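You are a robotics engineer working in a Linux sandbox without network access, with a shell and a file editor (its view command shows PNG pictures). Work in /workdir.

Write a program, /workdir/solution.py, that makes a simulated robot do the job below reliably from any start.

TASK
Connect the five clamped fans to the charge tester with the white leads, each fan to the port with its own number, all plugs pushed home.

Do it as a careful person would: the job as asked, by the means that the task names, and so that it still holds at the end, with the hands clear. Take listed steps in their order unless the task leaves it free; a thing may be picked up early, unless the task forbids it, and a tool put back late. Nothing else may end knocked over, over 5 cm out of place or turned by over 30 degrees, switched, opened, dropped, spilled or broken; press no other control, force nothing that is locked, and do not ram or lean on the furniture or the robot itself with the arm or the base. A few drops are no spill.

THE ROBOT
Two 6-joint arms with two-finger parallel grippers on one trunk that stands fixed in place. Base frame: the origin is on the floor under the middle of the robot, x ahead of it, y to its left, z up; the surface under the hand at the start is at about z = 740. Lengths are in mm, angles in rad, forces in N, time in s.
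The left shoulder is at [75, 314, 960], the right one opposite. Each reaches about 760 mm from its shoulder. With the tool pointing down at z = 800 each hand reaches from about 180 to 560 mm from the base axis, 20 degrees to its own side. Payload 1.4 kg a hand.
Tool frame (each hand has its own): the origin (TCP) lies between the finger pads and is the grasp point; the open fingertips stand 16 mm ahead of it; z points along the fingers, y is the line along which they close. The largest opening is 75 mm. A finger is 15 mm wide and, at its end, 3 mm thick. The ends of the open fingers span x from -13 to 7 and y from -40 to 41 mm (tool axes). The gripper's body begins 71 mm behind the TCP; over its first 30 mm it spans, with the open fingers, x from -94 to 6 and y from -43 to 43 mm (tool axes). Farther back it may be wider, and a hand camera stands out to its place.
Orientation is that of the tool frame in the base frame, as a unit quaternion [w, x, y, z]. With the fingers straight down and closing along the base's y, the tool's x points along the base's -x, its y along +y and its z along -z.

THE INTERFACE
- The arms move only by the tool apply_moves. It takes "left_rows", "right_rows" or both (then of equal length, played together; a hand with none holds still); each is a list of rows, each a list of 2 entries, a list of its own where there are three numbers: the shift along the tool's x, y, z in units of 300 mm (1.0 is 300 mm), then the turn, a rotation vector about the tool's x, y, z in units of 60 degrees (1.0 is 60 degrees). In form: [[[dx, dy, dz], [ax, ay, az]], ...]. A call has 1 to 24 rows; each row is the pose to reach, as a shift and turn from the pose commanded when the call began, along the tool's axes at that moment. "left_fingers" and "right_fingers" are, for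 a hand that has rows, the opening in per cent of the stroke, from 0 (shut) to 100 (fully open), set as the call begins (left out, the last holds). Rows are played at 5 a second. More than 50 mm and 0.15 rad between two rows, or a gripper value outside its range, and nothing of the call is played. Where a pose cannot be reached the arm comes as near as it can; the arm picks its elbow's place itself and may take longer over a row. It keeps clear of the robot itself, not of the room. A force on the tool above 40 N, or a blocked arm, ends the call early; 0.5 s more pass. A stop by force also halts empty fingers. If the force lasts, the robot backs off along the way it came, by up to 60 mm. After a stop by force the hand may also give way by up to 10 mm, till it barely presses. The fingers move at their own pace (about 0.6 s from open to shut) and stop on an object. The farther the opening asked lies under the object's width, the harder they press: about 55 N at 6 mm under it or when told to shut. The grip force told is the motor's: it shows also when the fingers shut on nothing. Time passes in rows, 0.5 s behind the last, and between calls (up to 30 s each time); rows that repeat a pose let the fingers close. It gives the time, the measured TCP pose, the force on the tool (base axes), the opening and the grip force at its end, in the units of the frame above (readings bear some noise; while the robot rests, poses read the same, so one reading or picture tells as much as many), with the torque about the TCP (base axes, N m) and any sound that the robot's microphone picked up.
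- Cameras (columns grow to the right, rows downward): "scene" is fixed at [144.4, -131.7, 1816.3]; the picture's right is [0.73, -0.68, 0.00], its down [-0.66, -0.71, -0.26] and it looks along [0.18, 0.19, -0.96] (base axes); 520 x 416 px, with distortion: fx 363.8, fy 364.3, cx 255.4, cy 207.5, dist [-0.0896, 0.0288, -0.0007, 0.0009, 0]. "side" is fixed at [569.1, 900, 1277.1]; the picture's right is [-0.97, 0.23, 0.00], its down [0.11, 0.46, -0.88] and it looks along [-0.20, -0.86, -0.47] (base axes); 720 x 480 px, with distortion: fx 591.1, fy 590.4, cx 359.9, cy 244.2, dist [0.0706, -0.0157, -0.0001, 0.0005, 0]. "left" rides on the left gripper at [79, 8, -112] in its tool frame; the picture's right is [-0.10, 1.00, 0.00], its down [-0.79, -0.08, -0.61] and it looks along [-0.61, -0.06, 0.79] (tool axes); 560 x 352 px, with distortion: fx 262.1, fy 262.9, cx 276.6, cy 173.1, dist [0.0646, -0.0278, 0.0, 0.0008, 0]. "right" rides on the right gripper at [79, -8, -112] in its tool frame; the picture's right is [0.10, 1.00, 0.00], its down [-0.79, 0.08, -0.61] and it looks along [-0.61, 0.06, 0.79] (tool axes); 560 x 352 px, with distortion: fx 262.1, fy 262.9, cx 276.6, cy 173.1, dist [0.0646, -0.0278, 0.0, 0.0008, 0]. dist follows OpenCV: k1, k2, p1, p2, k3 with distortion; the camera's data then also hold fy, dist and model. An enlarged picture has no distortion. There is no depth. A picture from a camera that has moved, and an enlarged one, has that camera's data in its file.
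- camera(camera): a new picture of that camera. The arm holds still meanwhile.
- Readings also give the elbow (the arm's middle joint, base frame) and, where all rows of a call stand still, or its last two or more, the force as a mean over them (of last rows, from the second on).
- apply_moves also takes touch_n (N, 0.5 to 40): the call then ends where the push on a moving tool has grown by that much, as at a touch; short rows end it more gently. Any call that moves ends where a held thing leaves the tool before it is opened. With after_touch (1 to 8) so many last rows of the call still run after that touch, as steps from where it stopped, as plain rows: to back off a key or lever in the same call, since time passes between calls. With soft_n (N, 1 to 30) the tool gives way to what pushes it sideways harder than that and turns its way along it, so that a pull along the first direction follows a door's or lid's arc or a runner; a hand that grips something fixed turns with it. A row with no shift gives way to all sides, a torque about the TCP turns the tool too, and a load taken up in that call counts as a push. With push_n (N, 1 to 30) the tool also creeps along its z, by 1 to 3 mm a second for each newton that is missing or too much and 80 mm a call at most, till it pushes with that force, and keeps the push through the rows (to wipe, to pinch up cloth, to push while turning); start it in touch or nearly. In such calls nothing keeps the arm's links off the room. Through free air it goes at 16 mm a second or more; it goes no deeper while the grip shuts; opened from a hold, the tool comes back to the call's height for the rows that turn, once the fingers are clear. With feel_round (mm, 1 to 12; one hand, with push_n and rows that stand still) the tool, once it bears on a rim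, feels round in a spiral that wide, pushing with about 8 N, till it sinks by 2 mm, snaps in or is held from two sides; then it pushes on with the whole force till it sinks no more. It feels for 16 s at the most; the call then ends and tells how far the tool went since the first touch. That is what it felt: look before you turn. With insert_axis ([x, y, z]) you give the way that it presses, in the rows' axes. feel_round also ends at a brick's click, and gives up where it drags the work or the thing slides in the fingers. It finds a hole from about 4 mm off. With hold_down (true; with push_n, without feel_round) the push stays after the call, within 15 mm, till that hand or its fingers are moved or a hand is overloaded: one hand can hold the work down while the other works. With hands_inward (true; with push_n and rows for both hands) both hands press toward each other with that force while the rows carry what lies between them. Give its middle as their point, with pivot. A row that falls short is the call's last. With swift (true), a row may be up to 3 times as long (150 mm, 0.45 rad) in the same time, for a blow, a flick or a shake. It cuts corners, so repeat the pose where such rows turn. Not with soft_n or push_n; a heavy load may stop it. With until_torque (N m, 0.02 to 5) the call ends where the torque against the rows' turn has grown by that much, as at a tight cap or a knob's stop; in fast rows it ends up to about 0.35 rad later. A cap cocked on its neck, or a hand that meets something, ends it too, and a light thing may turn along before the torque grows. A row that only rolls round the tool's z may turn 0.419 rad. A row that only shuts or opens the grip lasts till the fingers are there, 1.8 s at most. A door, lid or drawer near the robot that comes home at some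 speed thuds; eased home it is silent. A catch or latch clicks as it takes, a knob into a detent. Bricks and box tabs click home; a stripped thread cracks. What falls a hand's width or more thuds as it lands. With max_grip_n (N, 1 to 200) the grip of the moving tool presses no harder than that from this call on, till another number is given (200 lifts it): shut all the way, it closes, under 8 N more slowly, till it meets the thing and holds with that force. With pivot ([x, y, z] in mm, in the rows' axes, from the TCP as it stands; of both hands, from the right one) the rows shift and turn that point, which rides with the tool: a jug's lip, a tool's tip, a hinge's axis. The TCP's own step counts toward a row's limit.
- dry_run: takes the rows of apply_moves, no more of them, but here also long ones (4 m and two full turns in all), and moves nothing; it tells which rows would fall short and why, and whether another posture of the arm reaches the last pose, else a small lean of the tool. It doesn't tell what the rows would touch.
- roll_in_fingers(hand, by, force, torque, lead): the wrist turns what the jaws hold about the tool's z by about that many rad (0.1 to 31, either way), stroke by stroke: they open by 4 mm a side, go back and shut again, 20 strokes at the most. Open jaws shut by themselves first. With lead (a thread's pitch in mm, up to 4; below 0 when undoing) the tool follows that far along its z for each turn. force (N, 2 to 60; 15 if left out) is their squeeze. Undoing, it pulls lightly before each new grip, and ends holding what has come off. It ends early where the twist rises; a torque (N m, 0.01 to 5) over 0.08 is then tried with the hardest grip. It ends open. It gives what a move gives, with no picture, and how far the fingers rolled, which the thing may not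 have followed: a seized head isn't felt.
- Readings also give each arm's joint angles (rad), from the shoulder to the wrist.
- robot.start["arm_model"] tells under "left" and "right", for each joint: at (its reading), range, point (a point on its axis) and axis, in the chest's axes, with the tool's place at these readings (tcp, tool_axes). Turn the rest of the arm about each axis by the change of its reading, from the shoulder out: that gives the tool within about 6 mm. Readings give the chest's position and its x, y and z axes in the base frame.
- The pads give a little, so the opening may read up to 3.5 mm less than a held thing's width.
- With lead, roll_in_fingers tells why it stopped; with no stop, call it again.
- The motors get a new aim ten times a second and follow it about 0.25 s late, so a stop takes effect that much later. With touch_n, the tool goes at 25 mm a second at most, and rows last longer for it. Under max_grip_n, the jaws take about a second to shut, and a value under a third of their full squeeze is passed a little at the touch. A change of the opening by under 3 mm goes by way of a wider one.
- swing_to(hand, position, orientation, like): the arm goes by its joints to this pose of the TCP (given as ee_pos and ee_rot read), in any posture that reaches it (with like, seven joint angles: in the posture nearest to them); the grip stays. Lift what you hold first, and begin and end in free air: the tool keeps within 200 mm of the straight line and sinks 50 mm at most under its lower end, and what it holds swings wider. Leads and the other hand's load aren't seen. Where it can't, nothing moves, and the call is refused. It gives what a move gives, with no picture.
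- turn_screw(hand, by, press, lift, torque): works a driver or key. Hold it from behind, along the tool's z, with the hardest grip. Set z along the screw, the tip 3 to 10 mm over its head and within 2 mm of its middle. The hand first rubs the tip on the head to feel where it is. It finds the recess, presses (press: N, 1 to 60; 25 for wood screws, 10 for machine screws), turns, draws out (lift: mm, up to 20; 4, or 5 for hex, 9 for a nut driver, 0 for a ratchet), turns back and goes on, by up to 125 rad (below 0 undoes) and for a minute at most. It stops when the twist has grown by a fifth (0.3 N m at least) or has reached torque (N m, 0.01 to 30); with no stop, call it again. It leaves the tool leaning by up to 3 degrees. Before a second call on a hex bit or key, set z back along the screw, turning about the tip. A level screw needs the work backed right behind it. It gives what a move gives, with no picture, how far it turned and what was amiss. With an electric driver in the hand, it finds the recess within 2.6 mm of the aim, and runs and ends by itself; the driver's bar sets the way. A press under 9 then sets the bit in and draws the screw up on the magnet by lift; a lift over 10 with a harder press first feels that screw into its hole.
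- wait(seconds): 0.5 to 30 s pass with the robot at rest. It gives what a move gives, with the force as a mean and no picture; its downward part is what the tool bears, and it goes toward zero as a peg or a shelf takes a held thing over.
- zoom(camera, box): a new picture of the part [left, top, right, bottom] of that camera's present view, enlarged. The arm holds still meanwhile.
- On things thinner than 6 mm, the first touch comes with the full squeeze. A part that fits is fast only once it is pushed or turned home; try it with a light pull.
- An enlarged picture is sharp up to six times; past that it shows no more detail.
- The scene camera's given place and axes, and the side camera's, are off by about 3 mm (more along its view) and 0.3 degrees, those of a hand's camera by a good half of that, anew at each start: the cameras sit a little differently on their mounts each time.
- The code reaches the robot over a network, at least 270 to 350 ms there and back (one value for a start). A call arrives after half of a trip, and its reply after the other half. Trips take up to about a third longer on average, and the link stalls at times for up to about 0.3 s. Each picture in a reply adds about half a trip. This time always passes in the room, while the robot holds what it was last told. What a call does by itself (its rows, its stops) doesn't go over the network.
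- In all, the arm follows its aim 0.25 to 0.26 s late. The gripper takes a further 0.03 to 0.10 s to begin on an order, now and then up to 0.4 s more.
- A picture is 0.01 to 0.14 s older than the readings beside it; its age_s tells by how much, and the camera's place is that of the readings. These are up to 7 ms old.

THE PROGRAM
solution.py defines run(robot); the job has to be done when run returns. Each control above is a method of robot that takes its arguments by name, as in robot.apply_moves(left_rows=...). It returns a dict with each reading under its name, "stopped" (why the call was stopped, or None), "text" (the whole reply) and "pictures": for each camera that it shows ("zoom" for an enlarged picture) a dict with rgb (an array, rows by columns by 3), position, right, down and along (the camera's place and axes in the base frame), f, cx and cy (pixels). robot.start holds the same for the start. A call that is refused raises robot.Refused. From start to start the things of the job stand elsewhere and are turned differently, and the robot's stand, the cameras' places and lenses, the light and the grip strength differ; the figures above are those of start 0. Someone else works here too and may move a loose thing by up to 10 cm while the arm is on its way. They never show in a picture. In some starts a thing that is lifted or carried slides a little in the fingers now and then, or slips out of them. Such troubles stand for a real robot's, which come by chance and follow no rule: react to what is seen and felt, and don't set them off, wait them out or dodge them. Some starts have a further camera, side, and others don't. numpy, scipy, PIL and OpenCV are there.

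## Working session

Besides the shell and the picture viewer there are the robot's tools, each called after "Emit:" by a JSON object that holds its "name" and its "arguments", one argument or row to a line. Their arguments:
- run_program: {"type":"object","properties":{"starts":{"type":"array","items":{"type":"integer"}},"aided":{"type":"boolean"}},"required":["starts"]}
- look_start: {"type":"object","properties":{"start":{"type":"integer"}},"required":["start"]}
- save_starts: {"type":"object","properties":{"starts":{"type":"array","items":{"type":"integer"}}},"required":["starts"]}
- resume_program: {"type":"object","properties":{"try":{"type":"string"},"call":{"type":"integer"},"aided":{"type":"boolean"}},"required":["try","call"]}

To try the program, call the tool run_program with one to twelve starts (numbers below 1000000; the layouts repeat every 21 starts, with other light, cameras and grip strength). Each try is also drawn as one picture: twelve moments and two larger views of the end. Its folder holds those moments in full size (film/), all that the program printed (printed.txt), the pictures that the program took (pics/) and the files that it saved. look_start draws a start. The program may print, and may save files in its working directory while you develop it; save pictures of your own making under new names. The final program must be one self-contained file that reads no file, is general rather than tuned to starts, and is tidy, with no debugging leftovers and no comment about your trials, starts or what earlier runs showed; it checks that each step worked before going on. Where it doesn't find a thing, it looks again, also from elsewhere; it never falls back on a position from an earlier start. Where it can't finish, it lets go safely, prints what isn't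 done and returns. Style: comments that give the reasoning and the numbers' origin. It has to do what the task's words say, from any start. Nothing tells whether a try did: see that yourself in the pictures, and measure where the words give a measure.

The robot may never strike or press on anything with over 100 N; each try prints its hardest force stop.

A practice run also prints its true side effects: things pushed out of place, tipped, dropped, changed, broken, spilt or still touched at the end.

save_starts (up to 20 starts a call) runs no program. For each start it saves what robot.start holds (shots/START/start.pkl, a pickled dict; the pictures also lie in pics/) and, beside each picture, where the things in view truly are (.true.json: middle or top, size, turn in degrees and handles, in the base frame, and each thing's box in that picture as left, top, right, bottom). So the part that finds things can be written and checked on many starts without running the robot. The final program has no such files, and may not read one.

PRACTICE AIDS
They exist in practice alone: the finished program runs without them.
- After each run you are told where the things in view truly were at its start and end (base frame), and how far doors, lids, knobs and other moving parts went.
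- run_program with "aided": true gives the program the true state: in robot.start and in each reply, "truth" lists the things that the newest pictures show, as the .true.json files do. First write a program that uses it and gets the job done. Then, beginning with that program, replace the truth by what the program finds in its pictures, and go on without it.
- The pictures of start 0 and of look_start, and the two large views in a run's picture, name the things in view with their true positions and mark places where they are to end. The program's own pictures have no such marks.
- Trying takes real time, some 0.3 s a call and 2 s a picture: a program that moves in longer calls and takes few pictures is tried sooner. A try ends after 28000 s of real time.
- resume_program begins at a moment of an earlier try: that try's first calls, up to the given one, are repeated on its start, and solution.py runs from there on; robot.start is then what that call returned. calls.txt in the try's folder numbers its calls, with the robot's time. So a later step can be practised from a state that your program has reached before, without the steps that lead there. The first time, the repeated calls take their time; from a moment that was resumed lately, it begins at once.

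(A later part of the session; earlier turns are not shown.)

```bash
    """The outline of the fully open (74.9 mm) fingertips as the hand's camera sees it, in the tool frame."""
    rows = []
    for s in (-1, 1):
        heel, toe = HEEL + [0, s * 37.45, 0], TOE + [0, s * 37.45, 0]
        outer = heel + [0, s * finger_thickness(0), 0]
        front, back = np.array([-SLANT, 0, -1]) / np.hypot(SLANT, 1), np.array([0, s * 0.18, -1])
        rows += edge(heel - [2, 0, 0], toe + [2, 0, 0], [0, -s, 0], STEP, 1)
        rows += edge(toe + 2 * front, toe + 16 * front, [0, -s, 0], STEP, 1)
        rows += edge(outer + 4 * back, outer + 25 * back, [0, s, 0], STEP, 1)
    return np.array(rows)


TESTER_EDGES, SOCKET_EDGES, FINGER_EDGES = tester_edges(), socket_edges(), finger_edges()


def find_edges(view, T, model, reach):
    """Seek each point's edge within reach pixels across it; T takes the model into the camera's frame.

    Gives the pixels found, the directions of search, and where anything was found at all.
    """
    X = apply(T, model[:, :3])
    uv = view.project(X)
    along = view.project(X + model[:, 3:6] @ T[:3, :3].T) - uv
    light = view.project(X + model[:, 6:9] @ T[:3, :3].T) - uv
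    n = np.c_[-along[:, 1], along[:, 0]] / (norm(along, axis=1)[:, None] + 1e-9)
    n *= np.sign((n * light).sum(1))[:, None]
    at = np.arange(-reach - 3, reach + 3.01, 0.5)
    # The mild logarithm keeps units of about a grey level, but lets edges in shadow count for a little more.
    profile = np.log(sample(view.gray, uv[:, None] + at[None, :, None] * n[:, None]) + 300) * 400
    smooth = ndi.gaussian_filter1d(profile, 2, axis=1)
    dip = np.minimum(np.roll(smooth, 5, 1), np.roll(smooth, -5, 1)) - smooth
    line = ndi.gaussian_filter1d(profile, 2.5, axis=1, order=2, truncate=6) * 20
    line *= ndi.maximum_filter1d(dip, 5, axis=1) > 2.5  # unlike the foot of a step, a line is darker than both sides
    rise = ndi.gaussian_filter1d(profile, 2, axis=1, order=1) * 2
    S, at = np.where(model[:, 9:10] == LINE, line, rise)[:, 5:-5], at[5:-5]
    # Of the peaks above the grain (5 grey levels), take a strong and near one, and place it by a parabola.
    peak = (S[:, 1:-1] > S[:, :-2]) & (S[:, 1:-1] >= S[:, 2:]) & (S[:, 1:-1] > 5)
    k = np.argmax(peak * np.sqrt(np.abs(S[:, 1:-1])) * np.exp(-(at[1:-1] / reach) ** 2), 1) + 1
    before, top, after = (S[np.arange(len(model)), k + j] for j in (-1, 0, 1))
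    d = at[k] + np.clip(0.25 * (before - after) / (before - 2 * top + after - 1e-6), -.5, .5)
    return uv + n * d[:, None], n, peak.any(1) & view.inside(uv, 3) & (X[:, 2] > 20)


def edge_errors(view, X, seen, n, ok, reach):
    """Each point's miss in pixels, its slope against the point's place, and a weight that fades out wrong matches."""
    uv = view.project(X)
    r = ((seen - uv) * n).sum(1)
    slope = np.stack([((view.project(X + e * 0.01) - uv) * n).sum(1) * 100 for e in np.eye(3)], 1)
    return r, slope, ok / (1 + (r / (reach * 0.25)) ** 2) ** 2


def fit_camera(view, start, prior, info, model, reaches):
    """Fit the camera's pose to a model, coarse to fine, drawn toward prior by the inverse covariance info.

    Gives the pose, the information that the picture holds on it, and which points fit to 0.8 pixel.
    """
    T = start
    for reach in reaches:
        seen, n, ok = find_edges(view, inv(T), model, reach)
        for _ in range(5):
            X = apply(inv(T), model[:, :3])
            r, G, w = edge_errors(view, X, seen, n, ok, reach)
            J, w = -np.c_[G, np.cross(X, G)], 3 * w  # an edge is found with a variance of a third of a square pixel
            H = J.T @ (J * w[:, None])
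            T = T @ from_step(np.linalg.solve(H + info, J.T @ (w * r) + info @ to_step(inv(T) @ prior)))
    return T, H, ok & (np.abs(r) < 0.8)


def match_tester(view, T, span, angles):
    """Correct the rough camera pose T by up to span mm and by one of these headings. Gives correlation and pose.

    The picture is laid flat on the plane of the tester's top and compared with a drawing of that top.
    """
    cell = 1.5
    m = int(span / cell)
    X, Y = np.meshgrid(np.arange(-45 - m, 38 + m) * cell, np.arange(-134 - m, 135 + m) * cell, indexing='ij')
    x, y = X[m:-m, m:-m], Y[m:-m, m:-m]
    u = (y + PITCH / 2) % PITCH - PITCH / 2
    (near, _, _), (far, end, _) = TESTER
    face = ((x > near) & (x < far) & (abs(y) < end)).astype(np.float32)
    face *= ~((abs(x) < 3.2) & (abs(u) < 7)) & (np.hypot(x, u + 20) > 3.3)      # ports and lamps
    face *= 1 - 0.5 * ((abs(x) < 9) & (abs(u - 20.5) < 6.5))                    # numerals
    face *= 1 - 0.3 * (abs(np.maximum(abs(x) - 25.15, abs(u) - 30.3)) < 0.8)    # frames

    def detail(image):
        """Take out both the grain and most of the slow change of the light."""
        return cv2.GaussianBlur(image, (0, 0), 1.2) - 0.85 * cv2.GaussianBlur(image, (0, 0), 6)

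    face, found = detail(face), []
    centre = np.array([0, np.clip(T[1, 3], -2 * PITCH, 2 * PITCH), 0])
    for a in np.radians(angles):
        D = pose(centre, turn([0, 0, a])) @ pose(-centre)
        uv = view.project(apply(inv(T) @ D, np.stack([X, Y, np.zeros_like(X)], -1)))
        S = cv2.matchTemplate(detail(sample(view.gray, uv)) * view.inside(uv), face, cv2.TM_CCOEFF_NORMED)
        _, score, _, (j, i) = cv2.minMaxLoc(S)
        found.append((score, inv(D @ pose([(i - m) * cell, (j - m) * cell, 0])) @ T))
    return max(found, key=lambda match: match[0])


# ---------------------------------------------------------------------------------------------------------- the arms

# How the soft joints follow their aim, from the shoulder out: commanded against read angle in slow moves and pushes.
JOINTS = [0, 1, 3, 4, 5, 6]                            # the third of the seven readings is no joint
STICK = np.array([6.5, 24, 13, 12, 10.5, 9.5]) / 1000  # rad by which friction holds a joint back
SAG = np.array([0.0, 4, 2, 0, 0, 0]) / 1000            # rad by which it droops; refined on the way
STIFF = np.array([80.0, 80, 80, 10, 10, 10]) * 1000    # N mm per rad
WRIST_LAG = np.array([0, 0, 0, 0.6, 0.6, 0.6])         # rows by which the wrist trails the other joints
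PLAY = 0.0025                                          # rad to either side between a motor and its link
ELBOW_RANGE = 0.56, 2.85                               # straighter than this, the arm misses its aim by a centimetre
SCATTER = np.diag([0.5] * 3 + [0.003] * 3) ** 2        # of a camera's pose (mm, rad) about the model of Hand.error


class Hand:
    """One arm with its gripper and camera. It takes and gives true poses in the bench frame, not read ones.

    base is the robot's base in the bench frame, aim the pose last commanded (in the robot's own terms), held the plug
    in the fingers (in the tool frame), heard the reply to the last move, pops how often a plug was heard to unlatch.
    """

    def __init__(self, robot, name):
        self.robot, self.name, self.base = robot, name, np.eye(4)
        self.side = 1 if name == 'left' else -1
        arm, chest = robot.start['arm_model'][name], np.array(robot.start['chest position'])
        self.zero = np.array(arm['at'])[JOINTS]
        self.limits = np.array(arm['range'])[JOINTS] + [0.01, -0.01]
        self.limits[2] = ELBOW_RANGE
        self.points = np.array(arm['point'])[JOINTS] + chest
        self.axes = np.array(arm['axis'])[JOINTS]
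        self.axes /= norm(self.axes, axis=1)[:, None]
        self.rest = pose(np.array(arm['tcp']) + chest, Rotation.from_matrix(np.array(arm['tool_axes']).T).as_matrix())
        self.camera = View(robot.start['pictures'][name])
        self.mount = inv(self.rest) @ self.camera.told
        self.q, self.slack, self.sag = self.zero.copy(), np.zeros(6), SAG.copy()
        self.aim, self.held, self.heard, self.pops = self.rest, None, '', 0
        self.forget()
        self.read(robot.start)

    def forget(self):
        """Set error, by which the truth differs from the readings, and its covariance doubt to what is known unseen.

        error holds the six joints' offsets (2 to 6 degrees in all, mostly in the wrist), the shift and turn of the
        base against where the scene camera put it, the shift and turn of the camera on its mount (a good half of 3 mm
        and 0.3 degrees), and each joint's share of PLAY. local is what the last picture showed beyond all that.
        """
        self.error = np.r_[np.zeros(16), 1.25, .1, .2, .4, 1.15, .8]
        sigma = np.r_[.012, .012, .02, .045, .035, .06, 12, 15, 3, .005, [1.9] * 3, [.003] * 3, [.3] * 6]
        self.doubt, self.local, self.calibrated = np.diag(sigma ** 2), np.eye(4), False

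    # Kinematics

    def forward(self, q):
        """The tool's pose in the base frame at these joint angles, and its Jacobian."""
        T, points, axes = np.eye(4), [], []
        for point, axis, angle in zip(self.points, self.axes, q - self.zero):
            points.append(apply(T, point))
            axes.append(T[:3, :3] @ axis)
            R = turn(axis * angle)
            T = T @ pose(point - R @ point, R)
        T = T @ self.rest
        axes = np.array(axes)
        return T, np.vstack([np.cross(axes, T[:3, 3] - points).T, axes.T])

    def inverse(self, T, q, margin=0.0, offset=0.0, lever=200):
        """Joint angles for a pose by damped least squares from q, and the miss, in which 1 rad counts as lever mm."""
        low, high = self.limits[:, 0] + margin, self.limits[:, 1] - margin
        for _ in range(40):
            at, J = self.forward(q + offset)
            e = np.r_[T[:3, 3] - at[:3, 3], lever * rotvec(T[:3, :3] @ at[:3, :3].T)]
            J[3:] *= lever
            damping = (5 + 3 * norm(e)) * np.eye(6)
            d = np.linalg.solve(J.T @ J + damping, J.T @ e)
            J = J * ~((q <= low) & (d < 0) | (q >= high) & (d > 0))  # joints at their limit drop out
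            d = np.linalg.solve(J.T @ J + damping, J.T @ e)
            q = np.clip(q + d * 0.3 / max(0.3, np.abs(d).max()), low, high)
            if np.abs(d).max() < 5e-5:
                break
        return q, norm(e)

    def stand(self, error):
        return pose(error[6:9], turn([0, 0, error[9]])) @ self.base

    def tool_at(self, error):
        return self.stand(error) @ self.forward(self.q + error[:6] + error[16:] * self.slack)[0]

    def lens(self, error):
        return pose(error[10:13]) @ self.mount @ pose(R=turn(error[13:16]))

    @property
    def T(self):
        """Where the tool truly is, as well as is known."""
        return self.tool_at(self.error) @ self.local

    def joints_for(self, T, seed=None):
        """The readings at which the tool truly is at T, and the miss. Out of reach, the place goes before the turn."""
        T = inv(self.stand(self.error)) @ T @ inv(self.local)
        if seed is None:
            way = T[:3, 3] - self.points[0]
            seed = np.array([-np.arctan2(way[1], way[0]), 0.6, 1.6, 0.7, 1.57, 0])  # elbow up, hand down
        margin = 0.04  # leaves room to aim past the goal against friction
        q, miss = self.inverse(T, seed, margin, self.error[:6])
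        if miss > 1:
            q = self.inverse(T, q, margin, self.error[:6], lever=20)[0]
        return q, miss

    def reaches(self, T):
        return self.joints_for(T)[1] < 1

    def track(self, q):
        """Take in new joint readings. A link trails its motor by the play."""
        self.slack = np.clip(self.slack - (q - self.q), -PLAY, PLAY)
        self.q = q

    def read(self, reply):
        """Take in a reply. Its joint angles are rounded to 1 mrad, so its finer tool position is used to mend them."""
        q = np.array(reply[self.name + '_joint angles'])[JOINTS]
        at, J = self.forward(q)
        J, gap = J[:3], reply[self.name + '_ee_pos'] - at[:3, 3]
        self.track(q + J.T @ np.linalg.solve(J @ J.T + 1e4 * np.eye(3), gap))
        self.width, self.reply = reply[self.name + '_width'], reply

    # Seeing where the hand is

    def look(self, at=None, size=70):
        """The camera's whole view, or an enlarged one that is size mm high at a point (at most six times enlarged)."""
        lens = self.lens(self.error)
        if at is None:
            reply = self.robot.camera(camera=self.name)
            view = View(reply['pictures'][self.name])
        else:
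            full = self.camera
            full.T, frame = self.T @ lens, np.array([full.w, full.h])
            half = np.clip(size * full.scale(at), full.h / 6, full.h - 2) / full.h * frame / 2
            middle = np.clip(full.pixel(at), half, frame - half)
            reply = self.robot.zoom(camera=self.name, box=[int(b) for b in np.r_[middle - half, middle + half]])
            view = View(reply['pictures']['zoom'])
        self.track(self.inverse(view.told @ inv(self.mount), self.q, -0.3)[0])  # the wrist creeps on after a move
        view.T, view.lens, view.opening = self.T @ lens, lens, self.width
        dev_pic(self, view, reply)  #DEV
        return view

    def predict(self, camera):
        """A camera pose that is a function of error, and its slope against error."""
        prior, steps = camera(self.error), 1e-4 * np.eye(len(self.error))
        return prior, np.array([to_step(inv(prior) @ camera(self.error + step)) * 1e4 for step in steps]).T

    def absorb(self, A, spread, d, H):
        """Kalman update of error: a fit with information H has moved the predicted camera pose by d."""
        K = self.doubt @ A.T @ inv(spread)
        self.error = self.error + K @ d
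        self.doubt = self.doubt - K @ (spread - inv(H + inv(spread))) @ K.T

    def learn_fingers(self):
        """Tie the camera to the fingertips, which the bench alone cannot do. Tells whether most of their outline fit."""
        view = self.look(apply(self.T, [0, 0, 4]), 68)
        prior, A = self.predict(self.lens)
        spread = A @ self.doubt @ A.T + SCATTER / 25  # no joint lies between camera and fingers
        T, H, ok = fit_camera(view, prior, prior, inv(spread), FINGER_EDGES, (25, 18, 12, 8, 5, 3, 3))
        log('fingers', self.name, ok.mean(), to_step(inv(prior) @ T)[:3])  #DEV
        if ok.mean() < 0.6:
            return False
        self.absorb(A, spread, to_step(inv(prior) @ T), H)
        self.local = np.eye(4)
        return True

    def visible(self, view, model):
        """The part of a model that is in the picture and not behind the bench, the gripper or the held plug."""
        X = apply(inv(view.T), model[:, :3])
        shown = view.inside(view.project(X)) & (X[:, 2] > 20)
        shown[shown] = ~view.hidden(X[shown])
        if self.held:
            held = view.project(apply(inv(view.lens) @ self.held.P, self.held.shape.points))
            shown &= outside(held, view.project(X)) > view.f[0] / 87  # a rim of under 2 mm round the plug
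        return model[shown]

    def learn(self, view, model, free=True, least=60):
        """Correct the view's pose and the hand's by the bench's edges. Gives the share that fit, or 0 if none is taken.

        At least so many points have to fit. Unless the hand is free of touch, only local is corrected, since a load
        bends the arm in ways that error should not keep.
        """
        prior, A = self.predict(lambda error: self.tool_at(error) @ self.lens(error))
        spread = A @ self.doubt @ A.T + SCATTER
        lever = np.array([[1, 0, 0, 0, 200, 0], [0, 1, 0, -200, 0, 0], [0, 0, 0, 0, 0, 100]])
        unsure = 0 if self.calibrated else np.sqrt(np.trace(lever @ spread @ lever.T))  # mm, on things 200 mm away
        believed, zoom, fits = view.T, view.f[0] / 260, []
        reaches = 8 * zoom, 5 * zoom, 3 * zoom, 2 + zoom / 2, 2
        # The print repeats, so a fit can settle on the wrong lines: it is begun from several likely poses.
        for draw in [np.zeros(6), *np.random.default_rng(0).multivariate_normal(np.zeros(6), 2 * spread, 14)]:
            view.T = believed @ from_step(draw)
            if unsure > 3:
                view.T = match_tester(view, view.T, min(75, 5 * unsure), np.arange(-14, 15, 2))[1]
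            shown = self.visible(view, model)
            if len(shown) < least:
                continue
            T, H, ok = fit_camera(view, view.T, prior, inv(spread), shown, reaches)
            d = to_step(inv(prior) @ T)
            log('learn', self.name, ok.sum(), len(ok), unsure, d[:3], np.degrees(d[3:]), 'chi', d @ inv(spread) @ d) if not draw.any() else 0  #DEV
            # Glare wipes out thin lines, so those do not count against a fit.
            glare = sample(view.gray, view.project(apply(inv(T), shown[None, :, :3])))[0] > 240
            share = ok.sum() / max(1, (ok | ~glare | (shown[:, 9] == STEP)).sum())
            likely = d @ inv(spread) @ d < (80 if free else 200)  # within 9 standard deviations, or 14 under load
            if likely and ok.sum() >= least and share > (0.72 if unsure > 10 else 0.55):
                fits.append((ok.sum(), share, T, H))
                log('learn+', self.name, ok.sum(), len(ok), unsure, d[:3], np.degrees(d[3:]), 'chi', d @ inv(spread) @ d) if draw.any() and ok.sum() >= max(f[0] for f in fits) else 0  #DEV
                if ok.mean() > (0.7 if self.calibrated else 0.9):
                    break
        view.T = believed
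        if not fits:
            return 0.0
        _, share, view.T, H = max(fits, key=lambda fit: fit[0])
        if free:
            self.absorb(A, spread, to_step(inv(prior) @ view.T), H)
        self.local = inv(self.tool_at(self.error)) @ view.T @ inv(self.lens(self.error))
        return share

    # Moving

    def play(self, aims, fingers=None, **options):
        """Send poses to the motors as they are, in rows under 50 mm and 0.15 rad and calls of 24. fingers is in mm."""
        poses, last = [], self.aim
        for T in aims:
            d = to_step(inv(last) @ T)
            count = int(max(1, np.ceil(norm(d[:3]) / 48), np.ceil(norm(d[3:]) / 0.14)))
            poses += [between(last, T, (i + 1) / count) for i in range(count)]
            last = T
        if fingers is not None:
            options[self.name + '_fingers'] = float(np.clip(fingers / 0.75, 0, 100))
        self.heard = ''
        for i in range(0, len(poses), 24):
            steps = [to_step(inv(self.aim) @ T) for T in poses[i:i + 24]]
            options[self.name + '_rows'] = [[(d[:3] / 300).tolist(), (d[3:] / (np.pi / 3)).tolist()] for d in steps]
            self.read(self.robot.apply_moves(**options))
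            self.aim = poses[i:i + 24][-1]
            self.heard += self.reply['text']
            self.pops += self.reply['text'].count('pop')
            dev_move(self)  #DEV
            if self.reply['stopped'] or 'out of reach' in self.reply['text']:
                why = self.reply['stopped'] or 'a pose was out of reach'
                self.regain_aim()
                raise Stopped(why)

    def regain_aim(self):
        """Rows count from the commanded pose, which is not known after a stop. A swing on the spot sets it again."""
        position, (w, x, y, z), like = (self.reply[self.name + key] for key in ('_ee_pos', '_ee_rot', '_joint angles'))
        self.aim = pose(position, Rotation.from_quat([x, y, z, w]).as_matrix())
        for shift in ([0, 0, 0], [0, 0, 8], [10, 0, 8], [-10, 0, 8], [0, 0, 30]):
            T = shifted(self.aim, shift)
            with suppress(self.robot.Refused):
                self.read(self.robot.swing_to(hand=self.name, position=T[:3, 3].tolist(), orientation=[w, x, y, z],
                                              like=like))
                dev_move(self)  #DEV
                if not self.reply['stopped']:
                    self.aim = T
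                    return

    def go(self, *targets, step=35.0, rest=2, way=UP, push=(0,), **options):
        """Move the tool through the targets in straight lines, step mm a row, and hold it for rest rows.

        The force readings are drowned in friction, so a push is made by aiming each joint past its place by just what
        that force bends it. This also keeps the soft wrist from folding. push gives the newtons along way: its first
        value during the move, the others a row each after it. Gives the shift by which the tool is short of its goal.
        """
        poses = [self.T, *targets]
        gaps = [to_step(inv(A) @ B) for A, B in zip(poses, targets)]
        marks = np.cumsum([0] + [max(norm(d[:3]), 320 * norm(d[3:]), 1e-3) for d in gaps])  # 48 mm is like 0.15 rad
        # The last rows are about halved one by one, so that the arm does not swing past its goal and stick there.
        stops, pace = [marks[-1]], min(step, 1.2)
        while stops[-1] > pace:
            stops.append(max(stops[-1] - pace, marks[marks < stops[-1]][-1]))
            pace = min(step, pace * 1.9)
        q, slack, path, aims = self.q + self.error[16:] * self.slack, self.slack, [], []
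        pull = np.clip((self.inverse(self.aim, self.q)[0] - self.q + self.sag) / STICK, -1, 1)
        for s in stops[::-1]:
            i = min(np.searchsorted(marks, s), len(targets))
            T = between(poses[i - 1], poses[i], (s - marks[i - 1]) / (marks[i] - marks[i - 1]))
            new = self.joints_for(T, q)[0]
            # Each joint is led by its friction in the way that it turns. The shoulder's grows with the arm's lever.
            pull = np.clip(pull + (new - q) / 0.0015, -1, 1)
            slack = np.clip(slack - (new - q) * 2, -PLAY, PLAY)
            q, J = new, self.forward(new)[1]
            lead = (pull * STICK - self.sag) * [1, 0.3 + abs(J[2, 1]) / 610, 1, 1, 1, 1]
            bend = J[:3].T @ way / STIFF
            path.append(q - self.error[16:] * slack)
            aims.append(path[-1] + lead + push[0] * bend)
        for aim, ahead in zip(aims, np.diff(path, axis=0)):
            aim += ahead * WRIST_LAG
        aims += [path[-1] + lead + force * bend for force in [*push[1:]] + [push[-1]] * rest]
        self.play([self.forward(np.clip(aim, *self.limits.T))[0] for aim in aims], **options)
        short = path[-1] - self.q
        if not any(push) and len(path) > 3 and self.T[2, 3] > 0:  # in free air, what is left over tells the droop
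            moving = np.abs(path[-1] - path[-4]) > 0.004
            self.sag[1:3] -= 0.08 * (np.clip(short, -0.005, 0.005) * moving)[1:3]
        last, miss = targets[-1], self.joints_for(T, q)[1]  #DEV
        log('go', self.name[0], last[:3, 3], 'err', self.T[:3, 3] - last[:3, 3], np.degrees(rotvec(self.T[:3, :3] @ last[:3, :3].T)), 'F', np.array(self.reply[self.name + '_ft_force']), 'w', self.width, 'miss %.0f' % miss if miss > 1 else '')  #DEV
        return J[:3] @ short

    def travel(self, target, height=110, **options):
        """Go to a pose by way of at least this height, which by default clears the fans and the finished leads."""
        way = [shifted(T, max(0, height - T[2, 3]) * UP) for T in (self.T, target)]
        here, there = self.joints_for(way[0], self.q)[0], self.joints_for(way[1])[0]
        if abs(here[5] - there[5]) > 1.5:  # the shortest turn might lead through the stop of the wrist's roll
            way.insert(1, self.stand(self.error) @ self.forward((here + there) / 2)[0])
        self.go(*way, target, **options)

    def grip(self, opening, squeeze=200, rows=3):
        self.play([self.aim] * rows, fingers=opening, max_grip_n=squeeze)
E
cat > src/b_plug.py <<'E'


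# ----------------------------------------------------------------------------------------------------- finding plugs

BODY, SLEEVE, METAL = 0, 1, 2


class Shape:
    """A kind of plug, as three convex parts about the middle of its body: x toward the tip, y across its width.

    The body is a box with rounded edges; nose is the length of the metal before it, tail that of the sleeve behind it.
    """

    def __init__(self, name, length, width, thick, nose, nose_width, nose_thick, tail_radius, tail=9, rounding=2.1):
        self.name, self.length, self.width, self.thick, self.nose = name, length, width, thick, nose
        self.tip = np.array([length / 2 + nose, 0, 0])
        self.end = np.array([-length / 2 - tail, 0, 0])
        signs = np.array(list(itertools.product((-1.0, 1.0), repeat=3)))
        ball = (signs[1:] + 1) / norm(signs[1:] + 1, axis=1)[:, None]
        self.body = (signs[:, None] * (np.array([length, width, thick]) / 2 + rounding * (ball - 1))).reshape(-1, 3)
        self.metal = np.array([[length / 2 + x, y * (nose_width / 2 - taper), z * (nose_thick / 2 - taper)]
                               for x, taper in ((0, 0), (nose - 2.5, 0), (nose, 0.8))
                               for y in (-1, 1) for z in (-1, 1)])
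        ring = np.linspace(0, 2 * np.pi, 12, endpoint=False)
        self.sleeve = np.array([[-length / 2 - x, r * np.cos(a), r * np.sin(a)]
                                for x, r in ((0, tail_radius), (tail, 2.3)) for a in ring])
        self.parts = [self.body, self.sleeve, self.metal]
        self.points = np.vstack(self.parts)

    def outline(self, view, C):
        """The edge model of its outline at pose C in the camera's frame, with each point's part in a last column."""
        pixels = [view.project(apply(C, P)).astype(np.float32) for P in self.parts]
        rows = []
        for k, part in enumerate(self.parts):
            hull = cv2.convexHull(pixels[k], returnPoints=False).ravel()
            P, px = part[hull], pixels[k][hull]
            D = np.roll(P, -1, 0) - P
            marks = np.r_[0, np.cumsum(norm(np.roll(px, -1, 0) - px, axis=1))]
            at = np.arange(0, marks[-1], max(1.2, 0.5 * view.f[0] / max(C[2, 3], 50)))  # a point every half mm
            i = np.searchsorted(marks, at, 'right') - 1
            Q = P[i] + D[i] * ((at - marks[i]) / (marks[i + 1] - marks[i]))[:, None]
            keep = Q[:, 0] > self.end[0] + 0.5  # no edge shows where the cable leaves, or where two parts overlap
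            for j in {BODY, SLEEVE, METAL} - {k}:
                keep &= outside(pixels[j], view.project(apply(C, Q))) > 1.5
            along = D[i] / norm(D[i], axis=1)[:, None]
            rows.append(np.c_[Q, along, 0.1 * (part.mean(0) - Q), np.full((len(Q), 2), (STEP, k))][keep])
        return np.vstack(rows)


WIDE = Shape('wide', length=24.2, width=16.2, thick=9.2, nose=8.8, nose_width=12.2, nose_thick=4.5, tail_radius=3.35)
SMALL = Shape('small', length=22.3, width=12.6, thick=8.2, nose=6.6, nose_width=8.5, nose_thick=2.8, tail_radius=3.2)


class Plug:
    """A plug at pose P. score is the share of its outline that the picture bore out, clutter the white mm2 round it.

    A lead at rest lies in a narrow U, the wide plug 42 mm to the left of the small one; ends gives both places.
    """

    def __init__(self, shape, P, score=1.0):
        self.shape, self.P, self.score, self.clutter = shape, P, score, 0
        self.middle = P[:3, 3]
        self.lowest = apply(P, shape.points)[:, 2].min()
        self.ends = self.middle, apply(P, [0, 42 if shape is SMALL else -42, 0])
    def __repr__(self):  #DEV
        return '%s(%.1f %.1f %.1f|h%.0f p%.0f r%.0f|%.2f)' % (self.shape.name, *self.middle, heading_of(self.P), *np.degrees([np.arcsin(self.P[2, 0]), np.arctan(self.P[2, 1] / self.P[2, 2])]), self.score)  #DEV


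def fit_plug(view, plug, sigma, span):
    """Fit a plug's pose to its outline, sought up to span mm away. sigma is the doubt of the guess, in its own axes."""
    shape, P, info = plug.shape, plug.P, np.diag(np.asarray(sigma, float) ** -2)
    reach, reaches = min(span * view.scale(plug.middle), 90), [3, 3]
    while reach > 3.5:
        reaches.insert(-2, reach)
        reach /= 1.5
    for reach in reaches:
        whole = shape.outline(view, inv(view.T) @ P)
        X = apply(inv(view.T) @ P, whole[:, :3])
        model = whole[~view.hidden(X) & view.inside(view.project(X), 3)]
        part = model[:, 10].astype(int)
        if (part == BODY).sum() < 12:
            return Plug(shape, P, 0.0)
        seen, n, ok = find_edges(view, inv(view.T) @ P, model, reach)
        for _ in range(4):
            C = inv(view.T) @ P
            r, G, w = edge_errors(view, apply(C, model[:, :3]), seen, n, ok, reach)
            G = G @ C[:3, :3]
            w = w * np.array([1, .5, .2])[part]  # the sleeve bends, and the metal mirrors what is round it
            J = np.c_[G, np.cross(model[:, :3], G)]
            drawn = J.T @ (w * r) + info @ to_step(inv(P) @ plug.P)
            P = P @ from_step(np.linalg.solve(J.T @ (J * w[:, None]) + info, drawn))
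    # A point counts if it fits to 0.3 mm or about a pixel. A full score needs 40 % of the outline in sight.
    good = ok & (np.abs(r) < np.clip(0.3 * view.scale(P[:3, 3]), 0.7, 1.3))
    wanted = max((part != METAL).sum(), 0.4 * (whole[:, 10] != METAL).sum())
    found = Plug(shape, P, good[part != METAL].sum() / wanted); found.fitted = model, r, ok, good, P; return found  #DEV
    return Plug(shape, P, good[part != METAL].sum() / wanted)


def whiteness(view, window):
    """0 on the green mat to 1 on a lead, judged against the lightest pixel within a window, since the light varies."""
    rgb = cv2.GaussianBlur(view.rgb.astype(np.float32), (0, 0), 0.7)
    low, green = rgb.min(2), rgb[..., 1] > 1.25 * rgb[..., 0]
    above = low - (np.median(low[green]) if green.mean() > 0.02 else 35)
    peak = np.maximum(ndi.maximum_filter(above, int(window) | 1), 70)  # even in shadow, white is 70 levels above
    return np.clip(above / (0.7 * peak), 0, 1) * (rgb[..., 1] < 1.4 * rgb[..., 0])


def thick_spots(view):
    """Places on the table that may be plugs: white, thicker than a cable (2 mm in radius), thinner than a sheet."""
    white = (whiteness(view, 21) > 0.5).astype(np.uint8)
    v, u = np.nonzero(white)
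    if not len(u):
        return []
    P = view.on_level(np.c_[u, v], TABLE + 5)
    # The table ends behind the fans, and beyond 520 mm a plug is under six pixels wide.
    white[v, u] = ~out_of_sight(view.T[:3, 3], P) & (P[:, 0] < 420) & (norm(P - view.T[:3, 3], axis=1) < 520)
    fine = cv2.resize(white * 255, None, fx=2, fy=2) > 127
    radius = (cv2.distanceTransform(fine.astype(np.uint8), cv2.DIST_L2, 5) - 0.5) / 2
    radius = radius.reshape(view.h, 2, view.w, 2).max((1, 3))[v, u] / view.scale(P)
    spots = []
    while radius.max() > 3.6:
        k = np.argmax(radius)
        if radius[k] < 13 and not view.hidden(apply(inv(view.T), P[k:k + 1]))[0]:
            spots.append(P[k])
        radius[np.hypot(u - u[k], v - v[k]) < max(20, 2 * radius[k]) * view.scale(P[k])] = 0
    return spots


# The stiff cable can hold a plug's tail up, or hold it on its edge.
POSTURES = list(itertools.product((SMALL, WIDE), range(-180, 180, 15), (0, 22, 50), (0, 45, 90, -45)))
ODDNESS = np.array([(dip > 0) + (dip > 30) + 2 * (roll != 0) for _, _, dip, roll in POSTURES])


def match_postures(view, near, white):
    """Slide each posture's silhouette 12 mm either way over white, a patch of 80 by 80 mm round a point.

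    Gives for each the most white that it covers, in mm2, and the plug that lies there on the table.
    """
    scale, centre = view.scale(near), view.pixel(near)
    poses, masks = [], np.zeros((len(POSTURES), 112, 112), np.uint8)
    for mask, (shape, *angles) in zip(masks, POSTURES):
        R = lying(*angles)
        poses.append(pose(view.on_level(centre, TABLE - (shape.points @ R[2]).min())[0], R))
        for part, value in ((shape.metal, 2), (shape.sleeve, 1), (shape.body, 1)):
            uv = (view.pixel(apply(poses[-1], part)) - centre) / scale * 2 + 55
            cv2.fillConvexPoly(mask, cv2.convexHull(np.int32(uv * 16)), value, shift=4)
    masks = masks[:, ::2, ::2].reshape(len(poses), -1)
    windows = np.lib.stride_tricks.sliding_window_view(white, (56, 56)).reshape(25 * 25, -1).T
    # The metal may look light or dark, so it hardly counts against a posture.
    match = np.float32(masks == 1) @ windows + np.float32(masks == 2) @ (0.6 * np.maximum(windows, -0.1))
    plugs = []
    for (shape, *_), P, (down, right) in zip(POSTURES, poses, zip(*divmod(match.argmax(1), 25))):
        middle = view.on_level(centre + scale * np.array([right - 12, down - 12]), P[2, 3])[0]
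        plugs.append(Plug(shape, pose(middle, P[:3, :3])))
    return match.max(1), plugs


def identify(view, near, shapes=(SMALL, WIDE)):
    """The plug that lies near a point, or None. Up to twelve unlike postures that match well are fitted and judged."""
    scale, centre = view.scale(near), view.pixel(near)
    grid = centre + scale * (np.stack(np.meshgrid(np.arange(80), np.arange(80)), -1) - 39.5)
    white = sample(cv2.GaussianBlur(whiteness(view, 25 * scale), (0, 0), 0.4 * scale), grid) * 2 - 1
    X = apply(inv(view.T), view.on_level(grid.reshape(-1, 2), near[2]))
    white *= view.inside(grid) & ~view.hidden(X).reshape(80, 80)  # 1 for white, -1 for the mat, 0 for unseen
    covered, guesses = match_postures(view, near, white)
    rank = (covered - 3 * ODDNESS) * [guess.shape in shapes for guess in guesses]
    tried, found = [], []
    for k in np.argsort(-rank)[:80]:
        shape, heading, dip, roll = POSTURES[k]
        if rank[k] < max(60, 0.75 * rank.max()) or len(tried) == 12:
            break
        if any((s, d, r) == (shape, dip, roll) and abs((h - heading + 180) % 360 - 180) <= 30 for s, h, d, r in tried):
            continue
        tried.append(POSTURES[k])
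        plug = fit_plug(view, guesses[k], [2, 2, 2, .05, .05, .1], 3)
        tail = view.pixel(apply(plug.P, shape.end + np.arange(-5, 7)[:, None] * [1, 0, 0]))
        cable = sample(white, ((tail - centre) / scale + 39.5)[None]).mean()
        beyond = outside(view.pixel(apply(plug.P, shape.points)), grid.reshape(-1, 2)) / scale
        plug.clutter = (white.ravel()[(beyond > 1.5) & (beyond < 6)] > 0).sum()
        # A true plug rests on the table (one picture tells depth to about 6 mm), has a cable at its tail, and has
        # little white round it apart from that cable's 40 mm2.
        gap = plug.lowest - TABLE
        doubt = (0.015 * ODDNESS[k] + 0.03 * max(0, -gap - 6) + 0.01 * np.clip(gap - 6, 0, 25)
                 + 0.2 * max(0, 0.7 - cable) + max(0, plug.clutter - 40) / 500)
        found.append((plug.score - doubt + 0.5 * (rank[k] / rank.max() - 1), plug))
    dev_found(view, found)  #DEV
    merit, plug = max(found, key=lambda fit: fit[0], default=(0, None))
    return plug if merit > 0.55 else None
E
```

```text
(no output)
```

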